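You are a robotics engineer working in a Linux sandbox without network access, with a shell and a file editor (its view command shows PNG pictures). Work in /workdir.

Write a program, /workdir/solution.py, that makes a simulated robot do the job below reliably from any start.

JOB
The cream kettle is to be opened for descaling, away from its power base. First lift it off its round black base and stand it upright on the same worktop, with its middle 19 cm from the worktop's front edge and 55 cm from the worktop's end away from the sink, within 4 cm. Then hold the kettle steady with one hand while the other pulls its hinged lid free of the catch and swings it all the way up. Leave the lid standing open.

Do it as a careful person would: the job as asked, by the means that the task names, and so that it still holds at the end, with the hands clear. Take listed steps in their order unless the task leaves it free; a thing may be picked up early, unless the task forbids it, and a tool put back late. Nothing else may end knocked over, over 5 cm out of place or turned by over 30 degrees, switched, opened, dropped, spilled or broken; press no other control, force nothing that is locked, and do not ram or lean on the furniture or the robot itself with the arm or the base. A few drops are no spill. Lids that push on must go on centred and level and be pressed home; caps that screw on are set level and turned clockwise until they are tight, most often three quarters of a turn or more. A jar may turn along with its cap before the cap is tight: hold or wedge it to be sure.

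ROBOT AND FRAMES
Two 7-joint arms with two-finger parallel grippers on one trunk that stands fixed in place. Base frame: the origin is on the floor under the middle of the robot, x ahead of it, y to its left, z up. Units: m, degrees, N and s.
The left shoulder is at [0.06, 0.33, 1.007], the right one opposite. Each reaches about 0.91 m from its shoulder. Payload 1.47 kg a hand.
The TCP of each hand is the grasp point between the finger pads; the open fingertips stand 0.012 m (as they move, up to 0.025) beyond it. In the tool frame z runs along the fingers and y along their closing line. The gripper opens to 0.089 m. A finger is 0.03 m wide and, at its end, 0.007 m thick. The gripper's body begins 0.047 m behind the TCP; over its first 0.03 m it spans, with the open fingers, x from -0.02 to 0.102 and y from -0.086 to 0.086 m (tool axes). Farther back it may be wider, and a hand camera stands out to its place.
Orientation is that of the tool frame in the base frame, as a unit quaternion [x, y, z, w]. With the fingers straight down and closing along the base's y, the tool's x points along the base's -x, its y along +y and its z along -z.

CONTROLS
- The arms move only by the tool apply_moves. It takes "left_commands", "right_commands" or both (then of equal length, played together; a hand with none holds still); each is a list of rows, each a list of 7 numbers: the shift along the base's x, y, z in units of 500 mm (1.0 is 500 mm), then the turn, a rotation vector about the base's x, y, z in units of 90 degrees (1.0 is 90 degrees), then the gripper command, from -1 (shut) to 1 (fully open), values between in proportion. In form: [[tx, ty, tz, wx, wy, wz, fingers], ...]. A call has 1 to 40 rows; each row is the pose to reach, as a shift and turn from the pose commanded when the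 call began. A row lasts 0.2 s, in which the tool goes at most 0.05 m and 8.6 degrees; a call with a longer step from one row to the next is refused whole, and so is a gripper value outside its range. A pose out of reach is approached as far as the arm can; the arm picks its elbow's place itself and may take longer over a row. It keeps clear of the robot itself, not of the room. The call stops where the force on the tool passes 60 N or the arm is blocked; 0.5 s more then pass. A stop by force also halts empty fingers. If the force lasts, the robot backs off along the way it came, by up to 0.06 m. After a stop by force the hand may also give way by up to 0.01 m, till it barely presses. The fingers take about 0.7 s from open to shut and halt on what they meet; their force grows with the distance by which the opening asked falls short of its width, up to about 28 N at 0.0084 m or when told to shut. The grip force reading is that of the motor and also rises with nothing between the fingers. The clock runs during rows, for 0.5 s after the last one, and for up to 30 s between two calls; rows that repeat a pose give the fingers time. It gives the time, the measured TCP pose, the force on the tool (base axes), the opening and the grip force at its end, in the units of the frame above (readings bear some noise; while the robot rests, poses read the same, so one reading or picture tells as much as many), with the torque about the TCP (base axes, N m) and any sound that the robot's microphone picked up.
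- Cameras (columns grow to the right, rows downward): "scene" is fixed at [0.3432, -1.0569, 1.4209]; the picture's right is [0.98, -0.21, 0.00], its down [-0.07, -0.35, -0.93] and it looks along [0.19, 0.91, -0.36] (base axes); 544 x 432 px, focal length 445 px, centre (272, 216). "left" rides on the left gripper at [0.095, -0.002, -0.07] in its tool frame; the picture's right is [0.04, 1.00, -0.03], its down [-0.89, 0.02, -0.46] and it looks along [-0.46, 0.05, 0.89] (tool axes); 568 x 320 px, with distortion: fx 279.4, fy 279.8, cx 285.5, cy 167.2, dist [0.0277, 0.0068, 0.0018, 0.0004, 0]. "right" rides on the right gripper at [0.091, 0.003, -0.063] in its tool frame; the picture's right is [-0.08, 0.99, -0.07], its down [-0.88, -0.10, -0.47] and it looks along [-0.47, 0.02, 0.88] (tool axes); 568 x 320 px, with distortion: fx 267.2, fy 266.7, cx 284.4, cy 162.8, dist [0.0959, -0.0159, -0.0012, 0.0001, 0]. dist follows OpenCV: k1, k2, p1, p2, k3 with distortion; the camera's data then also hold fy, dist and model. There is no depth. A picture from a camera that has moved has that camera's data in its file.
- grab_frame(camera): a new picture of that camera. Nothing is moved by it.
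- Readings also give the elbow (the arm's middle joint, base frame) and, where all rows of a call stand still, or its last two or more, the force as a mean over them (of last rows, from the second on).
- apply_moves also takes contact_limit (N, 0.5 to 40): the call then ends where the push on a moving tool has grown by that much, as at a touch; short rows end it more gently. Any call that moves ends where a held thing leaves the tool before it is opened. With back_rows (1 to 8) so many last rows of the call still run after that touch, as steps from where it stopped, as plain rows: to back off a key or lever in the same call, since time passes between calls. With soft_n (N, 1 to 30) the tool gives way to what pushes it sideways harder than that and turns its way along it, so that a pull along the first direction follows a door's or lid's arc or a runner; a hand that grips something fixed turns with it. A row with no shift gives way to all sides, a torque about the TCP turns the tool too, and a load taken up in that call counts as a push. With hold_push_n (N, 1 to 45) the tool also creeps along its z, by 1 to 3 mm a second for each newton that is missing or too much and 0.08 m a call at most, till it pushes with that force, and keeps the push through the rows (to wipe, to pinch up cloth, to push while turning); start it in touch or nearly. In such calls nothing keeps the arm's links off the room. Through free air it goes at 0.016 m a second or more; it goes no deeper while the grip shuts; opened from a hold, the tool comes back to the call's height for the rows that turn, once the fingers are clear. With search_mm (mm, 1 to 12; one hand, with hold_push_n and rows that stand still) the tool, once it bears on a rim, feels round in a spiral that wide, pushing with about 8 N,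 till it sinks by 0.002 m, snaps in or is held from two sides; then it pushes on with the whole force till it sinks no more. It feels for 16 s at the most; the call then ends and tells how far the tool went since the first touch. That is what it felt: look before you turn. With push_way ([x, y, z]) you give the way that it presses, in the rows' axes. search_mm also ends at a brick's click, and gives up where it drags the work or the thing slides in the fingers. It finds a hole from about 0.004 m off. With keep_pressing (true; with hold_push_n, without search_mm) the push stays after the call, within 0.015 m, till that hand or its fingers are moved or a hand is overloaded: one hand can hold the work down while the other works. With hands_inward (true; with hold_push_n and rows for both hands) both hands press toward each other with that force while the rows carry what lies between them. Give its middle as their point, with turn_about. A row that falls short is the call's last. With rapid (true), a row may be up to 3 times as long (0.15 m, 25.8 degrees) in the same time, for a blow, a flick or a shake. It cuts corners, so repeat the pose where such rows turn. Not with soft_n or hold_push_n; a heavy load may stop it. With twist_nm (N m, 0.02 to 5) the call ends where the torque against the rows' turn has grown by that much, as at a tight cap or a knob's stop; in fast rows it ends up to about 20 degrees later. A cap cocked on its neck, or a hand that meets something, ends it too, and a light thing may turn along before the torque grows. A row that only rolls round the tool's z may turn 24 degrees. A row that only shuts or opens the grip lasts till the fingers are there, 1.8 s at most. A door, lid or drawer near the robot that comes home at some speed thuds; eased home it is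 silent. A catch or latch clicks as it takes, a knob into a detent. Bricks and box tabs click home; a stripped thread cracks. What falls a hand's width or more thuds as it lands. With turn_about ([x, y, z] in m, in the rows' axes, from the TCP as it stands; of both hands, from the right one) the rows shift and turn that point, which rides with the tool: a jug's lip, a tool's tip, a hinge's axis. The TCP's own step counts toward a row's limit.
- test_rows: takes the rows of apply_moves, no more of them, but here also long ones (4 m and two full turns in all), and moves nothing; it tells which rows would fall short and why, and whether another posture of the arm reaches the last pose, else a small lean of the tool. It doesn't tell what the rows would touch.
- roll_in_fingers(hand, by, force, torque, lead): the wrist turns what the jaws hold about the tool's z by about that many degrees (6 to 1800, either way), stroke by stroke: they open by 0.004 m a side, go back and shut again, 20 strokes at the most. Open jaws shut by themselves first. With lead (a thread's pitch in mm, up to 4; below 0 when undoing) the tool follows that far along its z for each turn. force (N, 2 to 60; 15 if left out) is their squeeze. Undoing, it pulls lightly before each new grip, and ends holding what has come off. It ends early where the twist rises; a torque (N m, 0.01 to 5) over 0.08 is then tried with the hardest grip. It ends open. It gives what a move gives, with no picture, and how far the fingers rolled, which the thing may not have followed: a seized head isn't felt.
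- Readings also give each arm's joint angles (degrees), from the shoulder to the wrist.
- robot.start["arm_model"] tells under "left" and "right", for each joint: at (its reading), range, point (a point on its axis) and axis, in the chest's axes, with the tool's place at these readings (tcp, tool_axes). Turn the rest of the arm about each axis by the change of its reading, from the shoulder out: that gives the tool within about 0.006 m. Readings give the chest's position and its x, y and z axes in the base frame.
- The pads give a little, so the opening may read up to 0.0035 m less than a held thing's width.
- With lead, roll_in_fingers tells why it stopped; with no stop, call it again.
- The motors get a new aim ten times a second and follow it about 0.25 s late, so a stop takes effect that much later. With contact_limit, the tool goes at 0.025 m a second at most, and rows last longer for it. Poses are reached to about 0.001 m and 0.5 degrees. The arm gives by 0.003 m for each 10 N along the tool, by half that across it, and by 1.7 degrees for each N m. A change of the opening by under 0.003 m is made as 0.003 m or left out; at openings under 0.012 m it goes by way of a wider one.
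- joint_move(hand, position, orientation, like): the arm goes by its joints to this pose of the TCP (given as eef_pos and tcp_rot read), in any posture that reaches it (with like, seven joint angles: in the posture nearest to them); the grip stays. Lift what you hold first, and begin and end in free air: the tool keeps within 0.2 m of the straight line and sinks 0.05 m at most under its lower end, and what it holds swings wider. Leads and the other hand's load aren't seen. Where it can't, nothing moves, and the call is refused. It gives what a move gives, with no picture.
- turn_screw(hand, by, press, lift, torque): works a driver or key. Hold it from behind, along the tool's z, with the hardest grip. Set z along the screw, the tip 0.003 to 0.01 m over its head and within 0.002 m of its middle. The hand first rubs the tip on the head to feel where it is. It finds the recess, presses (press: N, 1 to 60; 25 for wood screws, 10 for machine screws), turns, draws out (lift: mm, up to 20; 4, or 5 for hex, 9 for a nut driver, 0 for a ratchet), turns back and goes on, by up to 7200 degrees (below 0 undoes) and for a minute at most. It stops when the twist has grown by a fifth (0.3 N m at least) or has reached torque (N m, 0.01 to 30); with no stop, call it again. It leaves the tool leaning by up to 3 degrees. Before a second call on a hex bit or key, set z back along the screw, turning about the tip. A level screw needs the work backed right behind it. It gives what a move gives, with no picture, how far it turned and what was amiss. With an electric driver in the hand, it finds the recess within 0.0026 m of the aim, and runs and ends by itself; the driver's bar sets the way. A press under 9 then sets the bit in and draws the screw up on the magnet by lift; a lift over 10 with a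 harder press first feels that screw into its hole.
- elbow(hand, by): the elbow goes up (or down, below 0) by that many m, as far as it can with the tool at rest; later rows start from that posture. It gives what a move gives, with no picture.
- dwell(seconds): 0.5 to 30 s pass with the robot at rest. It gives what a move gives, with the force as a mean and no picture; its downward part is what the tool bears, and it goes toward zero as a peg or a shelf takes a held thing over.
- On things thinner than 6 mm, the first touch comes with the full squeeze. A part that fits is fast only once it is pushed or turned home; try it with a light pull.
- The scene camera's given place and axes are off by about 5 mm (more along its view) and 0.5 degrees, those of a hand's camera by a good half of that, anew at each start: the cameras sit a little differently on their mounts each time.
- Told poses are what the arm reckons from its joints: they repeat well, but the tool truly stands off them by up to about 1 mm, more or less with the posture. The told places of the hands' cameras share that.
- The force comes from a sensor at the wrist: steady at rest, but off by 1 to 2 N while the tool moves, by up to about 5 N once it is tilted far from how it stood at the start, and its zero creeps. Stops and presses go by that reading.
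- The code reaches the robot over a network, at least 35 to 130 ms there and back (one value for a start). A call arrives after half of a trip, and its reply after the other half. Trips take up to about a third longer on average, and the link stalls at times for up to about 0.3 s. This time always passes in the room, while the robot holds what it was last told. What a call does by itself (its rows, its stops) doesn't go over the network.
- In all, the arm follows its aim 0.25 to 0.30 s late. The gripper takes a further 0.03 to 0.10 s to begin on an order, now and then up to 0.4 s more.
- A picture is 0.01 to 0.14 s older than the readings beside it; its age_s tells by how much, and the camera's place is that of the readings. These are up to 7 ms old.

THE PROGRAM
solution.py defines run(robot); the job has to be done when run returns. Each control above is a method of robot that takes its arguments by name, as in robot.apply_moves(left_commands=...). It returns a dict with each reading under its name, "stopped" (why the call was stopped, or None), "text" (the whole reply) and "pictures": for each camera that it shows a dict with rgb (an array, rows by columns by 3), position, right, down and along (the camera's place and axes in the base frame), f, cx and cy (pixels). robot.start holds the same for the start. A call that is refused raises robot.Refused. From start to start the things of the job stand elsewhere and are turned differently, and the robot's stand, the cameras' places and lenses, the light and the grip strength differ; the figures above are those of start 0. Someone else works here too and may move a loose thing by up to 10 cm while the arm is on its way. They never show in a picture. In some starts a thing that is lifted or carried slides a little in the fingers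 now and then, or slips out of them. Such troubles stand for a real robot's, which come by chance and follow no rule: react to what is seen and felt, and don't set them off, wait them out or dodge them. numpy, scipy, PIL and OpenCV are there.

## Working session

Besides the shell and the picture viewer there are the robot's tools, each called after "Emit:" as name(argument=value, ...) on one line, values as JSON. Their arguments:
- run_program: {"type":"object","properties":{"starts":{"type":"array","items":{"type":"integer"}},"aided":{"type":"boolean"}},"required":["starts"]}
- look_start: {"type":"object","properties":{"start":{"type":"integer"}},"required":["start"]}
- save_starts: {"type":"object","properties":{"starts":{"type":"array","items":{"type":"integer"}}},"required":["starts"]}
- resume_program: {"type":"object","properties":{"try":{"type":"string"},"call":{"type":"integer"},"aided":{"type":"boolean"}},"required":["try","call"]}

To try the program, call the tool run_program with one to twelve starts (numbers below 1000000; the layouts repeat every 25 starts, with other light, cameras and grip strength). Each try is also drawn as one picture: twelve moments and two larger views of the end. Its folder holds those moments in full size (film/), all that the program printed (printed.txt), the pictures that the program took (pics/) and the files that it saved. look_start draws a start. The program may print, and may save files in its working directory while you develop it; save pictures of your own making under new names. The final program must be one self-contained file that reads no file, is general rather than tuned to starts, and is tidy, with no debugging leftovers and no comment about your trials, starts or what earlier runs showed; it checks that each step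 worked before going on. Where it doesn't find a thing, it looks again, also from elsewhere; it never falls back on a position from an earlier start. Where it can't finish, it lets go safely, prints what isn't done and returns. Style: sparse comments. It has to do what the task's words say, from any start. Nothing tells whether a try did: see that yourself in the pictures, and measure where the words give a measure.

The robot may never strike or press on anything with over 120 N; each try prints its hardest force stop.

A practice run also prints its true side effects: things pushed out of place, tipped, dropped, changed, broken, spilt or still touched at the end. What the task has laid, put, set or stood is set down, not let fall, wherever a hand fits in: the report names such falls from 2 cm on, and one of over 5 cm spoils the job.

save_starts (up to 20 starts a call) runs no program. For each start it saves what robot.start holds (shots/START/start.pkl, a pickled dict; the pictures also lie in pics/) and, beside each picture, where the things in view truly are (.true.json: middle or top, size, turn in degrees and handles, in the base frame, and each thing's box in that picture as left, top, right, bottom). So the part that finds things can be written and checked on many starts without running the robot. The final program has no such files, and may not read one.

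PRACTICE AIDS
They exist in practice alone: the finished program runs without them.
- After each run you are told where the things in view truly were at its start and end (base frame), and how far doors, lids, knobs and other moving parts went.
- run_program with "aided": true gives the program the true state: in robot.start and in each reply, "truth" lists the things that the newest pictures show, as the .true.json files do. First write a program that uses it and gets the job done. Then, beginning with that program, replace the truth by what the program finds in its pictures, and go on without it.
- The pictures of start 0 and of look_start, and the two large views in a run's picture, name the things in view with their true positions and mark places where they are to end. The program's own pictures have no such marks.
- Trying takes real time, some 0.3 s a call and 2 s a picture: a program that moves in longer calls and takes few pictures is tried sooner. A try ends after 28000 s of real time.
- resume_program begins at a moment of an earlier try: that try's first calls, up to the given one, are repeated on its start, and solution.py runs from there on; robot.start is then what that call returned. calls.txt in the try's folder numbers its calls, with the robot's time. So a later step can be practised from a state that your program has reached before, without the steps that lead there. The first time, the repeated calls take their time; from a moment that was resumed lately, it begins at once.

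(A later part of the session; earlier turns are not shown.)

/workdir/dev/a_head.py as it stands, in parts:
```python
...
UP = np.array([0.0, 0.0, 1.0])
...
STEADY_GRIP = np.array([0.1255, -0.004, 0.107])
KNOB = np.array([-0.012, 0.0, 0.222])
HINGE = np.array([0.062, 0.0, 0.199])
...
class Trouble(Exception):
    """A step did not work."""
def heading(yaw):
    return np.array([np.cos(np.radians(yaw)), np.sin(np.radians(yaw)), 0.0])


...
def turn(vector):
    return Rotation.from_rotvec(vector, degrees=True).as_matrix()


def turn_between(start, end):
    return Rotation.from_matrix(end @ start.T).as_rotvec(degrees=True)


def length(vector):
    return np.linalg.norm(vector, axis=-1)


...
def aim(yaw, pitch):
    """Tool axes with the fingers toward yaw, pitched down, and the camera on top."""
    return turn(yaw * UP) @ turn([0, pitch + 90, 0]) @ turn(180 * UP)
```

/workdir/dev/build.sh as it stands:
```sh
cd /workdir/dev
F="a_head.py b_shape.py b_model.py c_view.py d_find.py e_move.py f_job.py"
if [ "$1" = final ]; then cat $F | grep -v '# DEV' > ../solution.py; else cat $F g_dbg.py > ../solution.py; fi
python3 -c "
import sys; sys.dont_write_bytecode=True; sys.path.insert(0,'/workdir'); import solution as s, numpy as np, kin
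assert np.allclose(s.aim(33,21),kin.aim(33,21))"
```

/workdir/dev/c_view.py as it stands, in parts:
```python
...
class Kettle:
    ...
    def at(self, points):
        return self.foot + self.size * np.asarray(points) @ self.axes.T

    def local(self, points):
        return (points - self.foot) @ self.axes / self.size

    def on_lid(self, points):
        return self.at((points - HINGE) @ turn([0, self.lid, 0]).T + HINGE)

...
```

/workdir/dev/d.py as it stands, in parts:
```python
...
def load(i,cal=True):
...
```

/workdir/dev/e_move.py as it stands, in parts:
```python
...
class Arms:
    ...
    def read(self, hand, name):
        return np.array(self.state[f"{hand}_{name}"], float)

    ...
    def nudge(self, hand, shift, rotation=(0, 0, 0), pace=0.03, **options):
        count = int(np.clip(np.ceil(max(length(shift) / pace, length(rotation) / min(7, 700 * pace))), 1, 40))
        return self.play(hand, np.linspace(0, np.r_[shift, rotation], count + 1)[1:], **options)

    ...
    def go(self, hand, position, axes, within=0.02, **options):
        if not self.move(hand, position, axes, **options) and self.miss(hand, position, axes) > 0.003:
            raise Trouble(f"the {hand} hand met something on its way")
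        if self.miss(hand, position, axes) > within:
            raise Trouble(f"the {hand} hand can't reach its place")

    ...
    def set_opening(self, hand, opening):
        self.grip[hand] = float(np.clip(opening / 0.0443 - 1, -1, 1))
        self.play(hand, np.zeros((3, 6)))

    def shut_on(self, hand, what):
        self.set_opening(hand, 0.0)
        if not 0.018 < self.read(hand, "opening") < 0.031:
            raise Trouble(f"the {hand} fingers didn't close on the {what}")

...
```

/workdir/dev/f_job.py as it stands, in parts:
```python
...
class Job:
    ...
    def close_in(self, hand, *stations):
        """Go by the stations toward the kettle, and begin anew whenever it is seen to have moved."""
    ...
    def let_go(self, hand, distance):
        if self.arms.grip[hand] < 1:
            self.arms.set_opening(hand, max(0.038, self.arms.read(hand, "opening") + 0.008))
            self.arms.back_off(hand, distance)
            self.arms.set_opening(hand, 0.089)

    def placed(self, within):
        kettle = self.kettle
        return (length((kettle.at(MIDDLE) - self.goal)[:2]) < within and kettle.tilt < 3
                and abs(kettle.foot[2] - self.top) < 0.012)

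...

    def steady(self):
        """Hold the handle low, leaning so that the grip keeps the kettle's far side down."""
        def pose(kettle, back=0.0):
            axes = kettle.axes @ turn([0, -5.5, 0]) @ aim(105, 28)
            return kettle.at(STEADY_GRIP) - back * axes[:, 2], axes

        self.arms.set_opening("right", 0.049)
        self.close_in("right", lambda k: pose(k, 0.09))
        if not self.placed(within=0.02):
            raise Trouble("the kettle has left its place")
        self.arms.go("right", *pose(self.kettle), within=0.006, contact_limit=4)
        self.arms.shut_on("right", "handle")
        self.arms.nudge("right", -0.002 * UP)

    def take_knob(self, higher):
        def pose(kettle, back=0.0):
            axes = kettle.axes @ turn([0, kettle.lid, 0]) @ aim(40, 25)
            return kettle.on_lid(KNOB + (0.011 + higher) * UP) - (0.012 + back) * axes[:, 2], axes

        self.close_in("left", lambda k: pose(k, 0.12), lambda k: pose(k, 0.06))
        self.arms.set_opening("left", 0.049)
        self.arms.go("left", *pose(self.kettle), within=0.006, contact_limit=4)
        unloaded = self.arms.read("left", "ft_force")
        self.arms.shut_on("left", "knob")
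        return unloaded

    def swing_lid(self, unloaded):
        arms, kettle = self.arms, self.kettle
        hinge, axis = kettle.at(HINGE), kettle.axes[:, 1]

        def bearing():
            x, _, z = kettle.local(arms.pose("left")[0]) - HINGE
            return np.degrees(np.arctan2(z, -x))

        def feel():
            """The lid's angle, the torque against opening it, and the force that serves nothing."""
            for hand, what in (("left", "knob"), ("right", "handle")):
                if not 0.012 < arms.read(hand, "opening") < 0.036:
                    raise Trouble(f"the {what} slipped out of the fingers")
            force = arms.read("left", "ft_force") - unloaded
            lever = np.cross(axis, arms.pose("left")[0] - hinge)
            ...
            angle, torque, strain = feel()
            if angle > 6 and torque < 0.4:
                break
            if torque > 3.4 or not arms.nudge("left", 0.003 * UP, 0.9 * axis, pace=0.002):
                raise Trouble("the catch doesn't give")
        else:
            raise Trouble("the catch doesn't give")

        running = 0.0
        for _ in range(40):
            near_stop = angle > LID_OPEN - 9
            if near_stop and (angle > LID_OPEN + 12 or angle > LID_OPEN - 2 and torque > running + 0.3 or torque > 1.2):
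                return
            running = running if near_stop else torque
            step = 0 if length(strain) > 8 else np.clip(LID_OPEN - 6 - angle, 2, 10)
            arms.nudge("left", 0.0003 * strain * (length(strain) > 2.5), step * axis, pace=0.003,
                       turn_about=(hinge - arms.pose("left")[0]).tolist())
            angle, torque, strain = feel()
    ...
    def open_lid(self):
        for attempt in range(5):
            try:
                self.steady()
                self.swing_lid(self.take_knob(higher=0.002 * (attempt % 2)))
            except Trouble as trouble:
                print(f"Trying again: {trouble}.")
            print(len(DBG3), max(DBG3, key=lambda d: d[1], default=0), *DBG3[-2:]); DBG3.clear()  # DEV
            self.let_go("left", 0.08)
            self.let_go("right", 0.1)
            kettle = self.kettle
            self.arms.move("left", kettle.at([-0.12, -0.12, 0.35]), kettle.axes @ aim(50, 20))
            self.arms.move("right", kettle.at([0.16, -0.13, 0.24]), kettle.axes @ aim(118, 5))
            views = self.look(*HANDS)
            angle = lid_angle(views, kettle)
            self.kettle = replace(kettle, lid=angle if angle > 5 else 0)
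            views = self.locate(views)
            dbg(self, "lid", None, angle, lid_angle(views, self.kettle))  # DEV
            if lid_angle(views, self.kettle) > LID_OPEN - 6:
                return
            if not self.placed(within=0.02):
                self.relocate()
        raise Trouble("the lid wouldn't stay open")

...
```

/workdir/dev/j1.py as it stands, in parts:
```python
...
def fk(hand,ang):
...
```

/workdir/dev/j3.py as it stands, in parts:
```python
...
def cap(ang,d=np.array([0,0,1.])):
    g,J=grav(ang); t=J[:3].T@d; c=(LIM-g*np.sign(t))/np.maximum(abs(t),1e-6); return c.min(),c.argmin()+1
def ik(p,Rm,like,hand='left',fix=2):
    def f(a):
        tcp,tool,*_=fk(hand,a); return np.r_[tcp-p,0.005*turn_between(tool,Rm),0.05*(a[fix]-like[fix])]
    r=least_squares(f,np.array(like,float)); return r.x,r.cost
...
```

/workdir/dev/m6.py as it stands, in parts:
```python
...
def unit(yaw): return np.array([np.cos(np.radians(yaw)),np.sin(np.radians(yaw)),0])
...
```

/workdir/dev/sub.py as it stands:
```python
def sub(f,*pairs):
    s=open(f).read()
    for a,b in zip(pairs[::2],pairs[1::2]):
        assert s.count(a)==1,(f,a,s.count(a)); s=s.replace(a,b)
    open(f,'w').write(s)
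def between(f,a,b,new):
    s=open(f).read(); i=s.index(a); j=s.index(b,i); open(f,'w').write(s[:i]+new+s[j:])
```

```bash
cd /workdir/dev && cat > j4.py <<'E'
from j3 import *
import glob,json
G=[]
for i in range(15):
    for f in glob.glob(f'../shots/{i}/pics/*scene*.true.json'):
        T=json.load(open(f)); T=T['things'] if isinstance(T,dict) else T
        w=[t for t in T if t['name']=='right worktop'][0]; p=np.array(w.get('top',w.get('centre'))); u=heading(w['yaw']); v=heading(w['yaw']+90)
        G.append((p-0.118*v-0.174*u,w['yaw']+90))
def swivel(a,p,Rm,dz,sign=1):
    z0=fk('left',a)[3][3][2]
    for _ in range(200):
        J=fk('left',a)[2]; n=np.linalg.svd(J)[2][-1]
        e0=fk('left',a)[3][3]; de=fk('left',a+n)[3][3]-e0
        if (de@[-0.4,1,-1])*sign<0: n=-n
        a=a+3*n
        for _ in range(2):
            t,T,J,*_=fk('left',a); a=a+np.degrees(np.linalg.pinv(J)@np.r_[p-t,np.radians(turn_between(T,Rm))])
        if fk('left',a)[3][3][2]<z0-dz: break
    return a
if __name__=='__main__':
  for g,inw in G:
    yaw=inw-108; knob=g+[0,0,0.233]-0.028*heading(yaw); out=[]
    a=np.array([19,-16,-8,125,70,56,-97.])
    for y in (40,20,5,-10):
        a,c=ik(knob,aim(yaw+y,25),a); out.append(round(cap(a)[0]) if c<1e-6 else None)
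        if y==40: a40=a
    sw=[swivel(a40,knob,aim(yaw+40,25),d) for d in (0.07,0.14,0.2)]
    print(g,round(inw),out,[(round(cap(s)[0]),int(cap(s)[1])) for s in sw],sw[1].round().astype(int))
E
python3 j4.py
```

```text
[0.54 0.06 0.91] -3 [24, 30, 37, 38] [(36, 4), (29, 3), (23, 3)] [105 -62 -71 126 -24  27 -36]
[0.51 0.12 0.92] 1 [24, 31, 39, 48] [(34, 4), (35, 3), (28, 3)] [ 91 -63 -64 133 -19  29 -38]
[0.53 0.05 0.9 ] -3 [24, 30, 36, 39] [(36, 4), (29, 3), (23, 3)] [106 -61 -71 127 -25  25 -35]
[0.5  0.11 0.91] 1 [24, 31, 38, 47] [(34, 4), (37, 3), (29, 3)] [ 91 -64 -64 135 -22  28 -36]
[0.48 0.13 0.91] 7 [23, 29, 36, 45] [(32, 4), (44, 3), (35, 3)] [ 83 -67 -60 142 -31  25 -24]
[0.51 0.06 0.91] -5 [24, 30, 37, 42] [(35, 4), (31, 3), (25, 3)] [103 -62 -68 128 -22  28 -37]
[0.58 0.1  0.9 ] -6 [26, 33, 35, 26] [(40, 3), (24, 3), (19, 3)] [-70  62 104 115 -15  35 -50]
[0.52 0.13 0.91] 7 [23, 29, 36, 44] [(34, 4), (36, 3), (29, 3)] [ 89 -64 -65 137 -31  24 -27]
[0.52 0.11 0.92] -1 [24, 31, 39, 46] [(34, 4), (34, 3), (27, 3)] [ 94 -63 -66 131 -19  30 -40]
[0.51 0.09 0.91] -5 [25, 32, 40, 45] [(35, 4), (34, 3), (27, 3)] [ 97 -62 -67 131 -16  30 -44]
[0.56 0.08 0.91] 0 [24, 30, 37, 35] [(36, 4), (27, 3), (21, 3)] [105 -61 -72 123 -25  27 -36]
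[0.56 0.12 0.91] 2 [24, 30, 38, 38] [(35, 4), (29, 3), (23, 3)] [ 99 -62 -70 126 -22  28 -38]
[0.49 0.14 0.91] 5 [23, 30, 38, 47] [(33, 4), (43, 3), (34, 3)] [ 83 -66 -60 140 -24  28 -31]
[0.51 0.09 0.9 ] -3 [24, 31, 38, 46] [(35, 4), (34, 3), (27, 3)] [ 97 -63 -67 133 -19  27 -40]
[0.48 0.16 0.9 ] 4 [25, 33, 40, 50] [(33, 4), (46, 3), (36, 3)] [ 78 -67 -60 141 -16  30 -40]
```

```bash
cd /workdir/dev && cat > j5.py <<'E'
from j4 import *
for y,pitch in ((5,25),(5,12),(15,12),(25,12),(40,12),(40,25)):
  out=[]
  for g,inw in [G[i] for i in (0,2,4,5,6,10,14)]:
    yaw=inw-108; K=turn(yaw*UP); foot=g-K@MIDDLE
    a=np.array([19,-16,-8,125,70,56,-97.])
    for lid in np.linspace(0,84,8):
        Rl=turn([0,lid,0]); A=K@Rl@aim(y,pitch); p=foot+K@(HINGE+Rl@(KNOB+0.011*UP-HINGE))-0.012*A[:,2]
        a,c=ik(p,A,a)
        if lid==0: cp=round(cap(a)[0])
        if c>1e-6: break
    P=fk('left',a)[3]
    out.append((cp,int(lid),int(a[3]),int(a[5]),round(float(P[6][0]-g[0]),2)))
  print(y,pitch,*out)
E
python3 j5.py
```

```text
5 25 (38, 84, 28, 117, -0.06) (37, 84, 22, 119, -0.06) (37, 84, 63, 108, -0.04) (38, 84, 40, 113, -0.06) (34, 84, 30, 112, -0.06) (37, 84, 22, 118, -0.06) (41, 84, 75, 103, -0.04)
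5 12 (41, 84, 46, 105, -0.04) (41, 84, 44, 106, -0.04) (42, 84, 72, 99, -0.03) (42, 84, 51, 105, -0.05) (34, 84, 38, 106, -0.05) (40, 84, 26, 114, -0.04) (47, 84, 80, 96, -0.03)
15 12 (36, 84, 70, 87, -0.07) (35, 84, 69, 87, -0.07) (36, 84, 86, 86, -0.06) (36, 84, 73, 87, -0.07) (39, 84, 68, 85, -0.07) (35, 84, 64, 89, -0.07) (40, 84, 93, 84, -0.06)
25 12 (31, 84, 86, 72, -0.09) (31, 84, 86, 72, -0.09) (30, 84, 98, 75, -0.08) (31, 84, 88, 73, -0.1) (34, 84, 85, 68, -0.1) (30, 84, 82, 73, -0.09) (34, 84, 105, 73, -0.09)
40 12 (25, 84, 105, 53, -0.13) (25, 84, 104, 53, -0.13) (24, 84, 113, 61, -0.12) (25, 84, 106, 55, -0.13) (28, 84, 105, 46, -0.13) (25, 84, 101, 53, -0.13) (27, 84, 120, 58, -0.12)
40 25 (24, 84, 97, 67, -0.13) (24, 84, 96, 68, -0.13) (23, 84, 105, 76, -0.12) (24, 84, 98, 68, -0.14) (26, 84, 99, 58, -0.14) (24, 84, 93, 67, -0.13) (25, 84, 113, 72, -0.12)
```

```bash
cd /workdir/dev && python3 - <<'E'
import glob,json,numpy as np
exec(open('a_head.py').read())
for i in (0,1,4,6,10,14):
    D={}
    for f in glob.glob(f'../shots/{i}/pics/*.true.json'):
        T=json.load(open(f)); T=T['things'] if isinstance(T,dict) else T
        for t in T: D[t['name']]=t
    w=D['right worktop']; p=np.array(w.get('top',w.get('centre'))); g=p-0.118*heading(w['yaw']+90)-0.174*heading(w['yaw']); B=turn((w['yaw']+90)*UP)
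    if i==0: print(list(D))
    for n,t in D.items():
        if 'tap' in n or (i==0 and ('cab' in n or 'cup' in n or 'rack' in n)): print(i,n,((np.array(t.get('centre',t.get('top')))-g)@B).round(3),t.get('size'),t.get('now'),t.get('foot_top_z'))
E
```

```text
['kettle', 'right worktop', 'kettle lid', 'mug']
```

View /workdir/runs/020_start55/film.png

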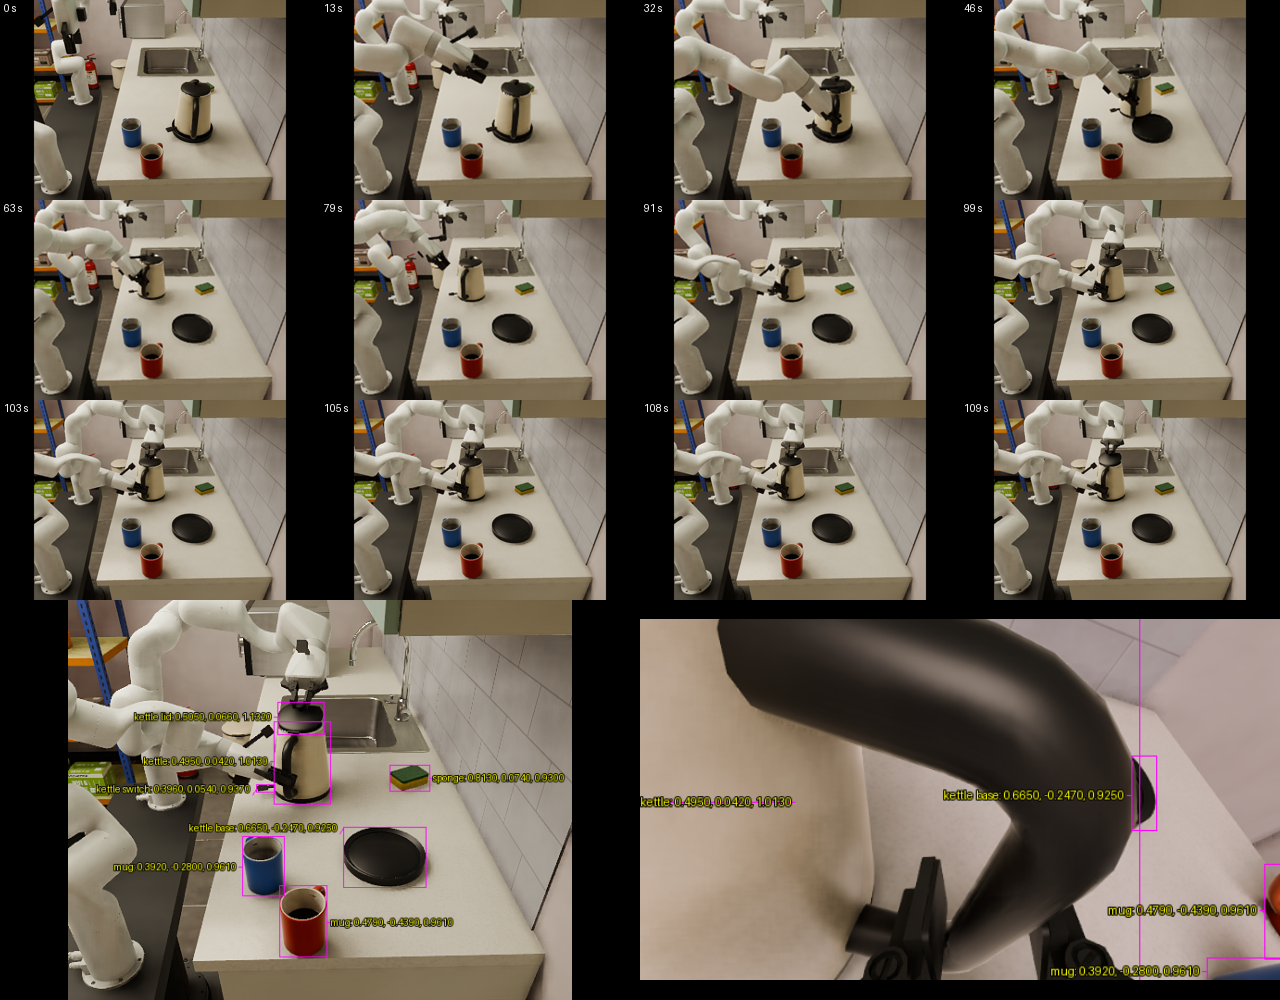

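```bash
cd /workdir/dev && cat > j5.py <<'E'
from j4 import *
for y,pitch,dy in ((12,15,0),(15,12,0),(15,12,-15),(15,12,15),(17,15,0)):
  out=[]
  for g,inw in [G[i] for i in (0,2,4,5,6,10,14)]:
    yaw=inw-108+dy; K=turn(yaw*UP); foot=g-K@MIDDLE
    a=np.array([19,-16,-8,125,70,56,-97.])
    for lid,back in [(l,0) for l in np.linspace(0,84,8)]+[(84,0.04),(84,0.06),(84,0.08)]:
        Rl=turn([0,lid,0]); A=K@Rl@aim(y,pitch); p=foot+K@(HINGE+Rl@(KNOB+0.0085*UP-HINGE))-(0.01+back)*A[:,2]
        a,c=ik(p,A,a)
        if lid==0: cp=round(cap(a)[0])
        if c>1e-6: break
    out.append((cp,back,int(a[3]),'ok' if c<1e-6 else 'X'))
  print(y,pitch,dy,*out)
E
python3 j5.py; grep -n "def fit_kettle" -A48 d_find.py
```

```text
12 15 0 (36, 0.08, 22, 'X') (36, 0.08, 22, 'X') (36, 0.08, 56, 'ok') (37, 0.08, 22, 'X') (38, 0.08, 22, 'X') (36, 0.06, 22, 'X') (41, 0.08, 68, 'ok')
15 12 0 (36, 0.08, 45, 'ok') (35, 0.08, 43, 'ok') (36, 0.08, 67, 'ok') (36, 0.08, 48, 'ok') (39, 0.08, 42, 'ok') (35, 0.08, 24, 'ok') (40, 0.08, 75, 'ok')
15 12 -15 (41, 0.08, 60, 'ok') (42, 0.08, 60, 'ok') (45, 0.08, 76, 'ok') (45, 0.08, 62, 'ok') (29, 0.08, 58, 'ok') (38, 0.08, 53, 'ok') (50, 0.08, 83, 'ok')
15 12 15 (29, 0.08, 22, 'X') (29, 0.06, 22, 'X') (28, 0.08, 53, 'ok') (29, 0.08, 22, 'X') (32, 0.06, 22, 'X') (29, 0.04, 22, 'X') (32, 0.08, 65, 'ok')
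17 15 0 (34, 0.08, 49, 'ok') (33, 0.08, 48, 'ok') (34, 0.08, 68, 'ok') (34, 0.08, 52, 'ok') (37, 0.08, 50, 'ok') (33, 0.08, 38, 'ok') (38, 0.08, 77, 'ok')
```

```bash
cd /workdir/dev && cat sub.py && python3 - <<'E'
from sub import *
between('f_job.py','    def steady(self):','        running = 0.0\n','''    def steady(self):
        """Hold the handle low, leaning so that the grip keeps the kettle's far side down."""
        def pose(kettle, back=0.0, pitch=17):
            axes = kettle.axes @ turn([0, -5.5, 0]) @ aim(105, pitch)
            return kettle.at(STEADY_GRIP) - back * axes[:, 2], axes

        self.arms.set_opening("right", 0.049)
        self.close_in("right", lambda k: pose(k, 0.09, 28))
        if not self.placed(within=0.02):
            raise Trouble("the kettle has left its place")
        self.arms.go("right", *pose(self.kettle), within=0.006, contact_limit=4)
        self.arms.shut_on("right", "handle")
        self.arms.nudge("right", -0.002 * UP)

    def take_knob(self, higher):
        """Grip the knob from the spout's side, where the elbow has the leverage for a stiff catch."""
        def pose(kettle, back=0.0, yaw=16, pitch=12):
            axes = kettle.axes @ turn([0, kettle.lid, 0]) @ aim(yaw, pitch)
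            return kettle.on_lid(KNOB + (0.009 + higher) * UP) - (0.01 + back) * axes[:, 2], axes

        self.close_in("left", lambda k: pose(k, 0.12, 40, 25), lambda k: pose(k, 0.065, 28, 24))
        self.arms.set_opening("left", 0.049)
        self.arms.go("left", *pose(self.kettle), within=0.006, contact_limit=4)
        unloaded = self.arms.read("left", "ft_force")
        self.arms.shut_on("left", "knob")
        return unloaded

    def release_catch(self, feel):
        """Pull the knob straight up while the other hand twists and bears down against the pull."""
        axis, pulls, braces = self.kettle.axes[:, 1], 0, 0
        try:
            while pulls < 25:
                angle, torque, _ = feel()
                if angle > 6 and torque < 0.6:
                    return
                if torque > 0.7 and braces < 10:
                    self.arms.nudge("right", -0.0015 * UP, -2.5 * axis, pace=0.002)
                    braces += 1
                if torque > 3.4 or not self.arms.nudge("left", 0.002 * UP, pace=0.001):
                    break
                pulls += 1
            for _ in range(pulls):
                if feel()[1] > 0.4:
                    self.arms.nudge("left", -0.002 * UP)
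            raise Trouble("the catch doesn't give")
        finally:
            if braces:
                self.arms.nudge("right", 0.0015 * braces * UP, 2.5 * braces * axis, pace=0.004)

    def swing_lid(self, unloaded):
        arms, kettle = self.arms, self.kettle
        hinge, axis = kettle.at(HINGE), kettle.axes[:, 1]

        def bearing():
            x, _, z = kettle.local(arms.pose("left")[0]) - HINGE
            return np.degrees(np.arctan2(z, -x))

        def feel():
            """The lid's angle, the torque against opening it, and the force that serves nothing."""
            for hand, what in (("left", "knob"), ("right", "handle")):
                if arms.read(hand, "opening") < 0.012:
                    raise Trouble(f"the {what} slipped out of the fingers")
            force = arms.read("left", "ft_force") - unloaded
            lever = np.cross(axis, arms.pose("left")[0] - hinge)
            dbg3(self, bearing() - shut, -force @ lever, length(force - force @ unit(lever) * unit(lever)))  # DEV
            return bearing() - shut, -force @ lever, force - force @ unit(lever) * unit(lever)

        shut = bearing() - kettle.lid
        self.release_catch(feel)
        angle, torque, strain = feel()
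''')
sub('f_job.py','self.let_go("left", 0.08)','self.let_go("left", 0.06)')
E
grep -n "running = 0.0" -B3 -A3 f_job.py
cat >> g_dbg.py <<'E'
def dbg3(job,a,tq,s):
    DBG3.append((round(a),round(tq*100),round(s)))
    if 'truth' in job.robot.start:
        T={t['name']:t for t in job.robot.grab_frame(camera='scene')['truth']}; A=job.arms; B=job.kettle.axes; p,R=A.pose('left'); K=T['kettle']
        print(*DBG3[-1],'R',(A.read('right','ft_force')@B).round().astype(int),f"{A.read('right','moment')@B[:,1]:.1f} {A.read('right','opening')*1000:.0f} lid",T['kettle lid']['now'],K['tilt'],round((K['foot_top_z'][0]-job.top)*1000),((T['kettle lid']['handles'][0]-p)@R*1000).round().astype(int))
E
cd .. && bash dev/build.sh
```

```text
def sub(f,*pairs):
    s=open(f).read()
    for a,b in zip(pairs[::2],pairs[1::2]):
        assert s.count(a)==1,(f,a,s.count(a)); s=s.replace(a,b)
    open(f,'w').write(s)
def between(f,a,b,new):
    s=open(f).read(); i=s.index(a); j=s.index(b,i); open(f,'w').write(s[:i]+new+s[j:])
292-        shut = bearing() - kettle.lid
293-        self.release_catch(feel)
294-        angle, torque, strain = feel()
295:        running = 0.0
296-        for _ in range(40):
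297-            near_stop = angle > LID_OPEN - 9
298-            if near_stop and (angle > LID_OPEN + 12 or angle > LID_OPEN - 2 and torque > running + 0.3 or torque > 1.2):
```

Emit:
run_program(starts=[55,60], aided=true)

```text
start 55: the program ran to its end; ended at 155 s after 128 calls; force stops 0; side effects: none; picture: runs/021_start55/film.png
truly, at the start (base frame, m): kettle middle [0.658, -0.278, 1.028], turned -103.0 degrees; right worktop top [0.614, -0.127, 0.914], turned -95.0 degrees; kettle lid middle [0.664, -0.251, 1.128], turned to -0.0 degrees (shut 0.0, open 82.0); mug middle [0.392, -0.28, 0.961], turned 117.0 degrees
truly, at the end (base frame, m): kettle middle [0.499, 0.04, 1.012], turned -112.0 degrees; right worktop top [0.614, -0.127, 0.914], turned -95.0 degrees; kettle lid middle [0.492, 0.019, 1.17], turned to 82.0 degrees (shut 0.0, open 82.0); kettle switch middle [0.401, 0.054, 0.936], turned to 0.0 degrees (shut 0.0, open 14.0); mug middle [0.392, -0.28, 0.961], turned 117.0 degrees
truly, parts that move: kettle lid turns from 0 (shut) to 82 (open) degrees: -0 at the start, -0 to 82 on the way, 82 at the end; tap spout turns from 0 (shut) to 60 (open) degrees: 0 at the start, 0 to 0 on the way, 0 at the end; kettle switch turns from 0 (shut) to 14 (open) degrees: 0 at the start, 0 to 0 on the way, 0 at the end
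9s goal  0.504 0.056 0.912 -4.5 0.66 0.281 0.416 0.334
28s path  0.089 0.156 4
32s held [-2 -1  0] dyaw -0 tilt 0/0 low 36/36 0.943 11.6 0.025 -0.000 0.000 0.001
0 -4 1 R [-1  0  3] 0.6 23 lid -0.0 0 0 [-8  1 12]
0 42 3 R [-1  0  4] 1.0 23 lid 0.0 0 0 [-8  1 12]
0 103 5 R [-2  1  4] 0.4 23 lid 0.1 0 0 [-8  1 11]
0 149 5 R [0 2 7] 1.5 23 lid 0.1 0 0 [-8  1 12]
1 170 7 R [0 1 8] 1.5 24 lid 0.1 0 0 [-8  1 11]
2 185 8 R [0 1 9] 1.6 26 lid 0.1 1 0 [-8  1 10]
2 196 10 R [-2  1 12] 1.7 28 lid 0.1 1 -1 [-8  2 12]
3 203 10 R [-1  1 13] 1.8 30 lid 0.1 1 0 [-9  1 11]
3 215 12 R [-2  0 14] 2.0 31 lid 0.2 2 -1 [-8  1 12]
4 230 14 R [-3  0 16] 2.2 33 lid 0.2 2 -1 [-8  1 11]
4 243 14 R [-2  0 17] 2.4 35 lid 0.2 2 -1 [-8  1 11]
15 27 10 R [-6  2 17] 2.1 35 lid 18.8 0 -1 [-9  1 12]
16 -3 6 R [-7  1  0] -0.4 23 lid 20.3 2 -1 [-9  1 11]
23 -6 0 R [-3  0 -1] 0.1 23 lid 26.7 2 -1 [-9  1 12]
31 22 4 R [ 1  0 -1] 0.2 23 lid 35.2 2 -1 [-9  1 12]
42 12 1 R [-3  1 -1] -0.7 23 lid 46.6 2 -1 [-9  1 12]
52 29 2 R [0 0 0] 0.1 23 lid 57.3 2 -1 [-9  1 12]
62 20 1 R [-1  1  0] -0.5 23 lid 67.9 2 -1 [-9  1 12]
72 24 1 R [-1  1 -1] -0.1 23 lid 78.3 2 -1 [-9  1 11]
76 33 3 R [ 1  1 -1] 0.0 23 lid 82.0 2 -1 [-9  1 12]
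77 36 3 R [ 1  1 -1] -0.1 23 lid 82.0 2 -1 [-9  1 11]
78 73 3 R [ 4  0 -1] 0.4 23 lid 82.0 2 -1 [-10   1  12]
79 79 2 R [ 5 -1 -3] 0.5 23 lid 82.0 1 -1 [-8  1 11]
80 81 3 R [ 6 -2 -4] 0.4 23 lid 82.0 1 -1 [-9  1 10]
24 (4, 243, 14) (79, 79, 2) (80, 81, 3)
155s lid  82 81
Done: the kettle stands at its place with its lid open.

start 60: the program ran to its end; ended at 153 s after 109 calls; force stops 0; side effects: none; picture: runs/021_start60/film.png
truly, at the start (base frame, m): kettle middle [0.72, -0.235, 1.025], turned -84.0 degrees; right worktop top [0.678, -0.091, 0.911], turned -90.0 degrees; kettle lid middle [0.718, -0.208, 1.126], turned to -0.0 degrees (shut 0.0, open 82.0); mug middle [0.435, -0.148, 0.958], turned 145.0 degrees; mug middle [0.464, -0.316, 0.958], turned 37.0 degrees
truly, at the end (base frame, m): kettle middle [0.551, 0.064, 1.009], turned -107.0 degrees; right worktop top [0.678, -0.091, 0.911], turned -90.0 degrees; kettle lid middle [0.545, 0.043, 1.167], turned to 82.0 degrees (shut 0.0, open 82.0); kettle switch middle [0.452, 0.07, 0.933], turned to 0.0 degrees (shut 0.0, open 14.0); mug middle [0.435, -0.148, 0.958], turned 145.0 degrees; mug middle [0.464, -0.316, 0.958], turned 37.0 degrees; kettle base middle [0.717, -0.205, 0.922], turned -72.0 degrees
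truly, parts that move: kettle lid turns from 0 (shut) to 82 (open) degrees: -0 at the start, -0 to 82 on the way, 82 at the end; kettle switch turns from 0 (shut) to 14 (open) degrees: 0 at the start, 0 to 0 on the way, 0 at the end
10s goal  0.557 0.080 0.91 0.000 0.566 0.299 0.507 0.372
29s path  0.046 0.064 5
33s held [-2  0  1] dyaw -1 tilt 1/1 low 29/30 0.927 14.2 0.025 -0.001 -0.000 -0.002
0 1 1 R [2 3 7] 0.5 23 lid -0.0 0 -1 [-9  0 13]
0 41 2 R [2 1 6] 0.4 23 lid 0.1 0 -1 [-9  0 12]
4 -1 2 R [2 2 5] 0.5 23 lid 4.0 0 -1 [-9  0 12]
3 5 3 R [0 3 5] 0.7 23 lid 3.6 0 -1 [-9 -1 12]
4 18 4 R [1 2 6] 0.6 23 lid 4.4 0 -1 [-8 -1 12]
5 21 5 R [0 2 5] 0.6 23 lid 6.0 0 -1 [-8  0 13]
6 20 6 R [-1  2  5] 0.6 23 lid 7.5 0 -1 [-9  0 12]
6 20 6 R [-1  2  5] 0.6 23 lid 7.6 0 -1 [-9  0 12]
16 12 3 R [-2  3  4] 0.8 23 lid 18.0 0 -1 [-9  0 13]
26 5 3 R [-1  3  5] 0.8 23 lid 28.3 0 -1 [-8  1 13]
36 6 2 R [0 2 6] 0.4 23 lid 38.4 0 -1 [-9  0 13]
46 5 3 R [-1  2  4] 0.8 23 lid 48.3 0 -1 [-9  0 12]
57 6 1 R [1 1 6] 0.4 23 lid 58.4 0 -1 [-9  0 13]
66 -4 4 R [0 1 5] 0.8 23 lid 68.0 0 -1 [-9  0 12]
77 6 2 R [-1  3  5] 0.7 23 lid 78.3 0 -1 [-9  0 13]
78 5 3 R [0 2 5] 0.9 23 lid 79.9 0 -1 [-9  1 13]
80 -4 2 R [1 2 6] 0.6 23 lid 81.9 0 -1 [-8  0 12]
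81 26 1 R [2 0 7] 0.4 23 lid 82.0 0 -1 [-8  0 12]
82 52 1 R [3 0 6] 0.7 23 lid 82.0 0 -1 [-9  0 12]
19 (82, 52, 1) (81, 26, 1) (82, 52, 1)
153s lid  82 82
Done: the kettle stands at its place with its lid open.
```

```bash
cd /workdir/dev && python3 - <<'E'
from sub import *
sub('f_job.py','0.0015 * braces * UP, 2.5','0.001 * braces * UP, 2.5')
E
cd .. && bash dev/build.sh
```

```text
(no output)
```

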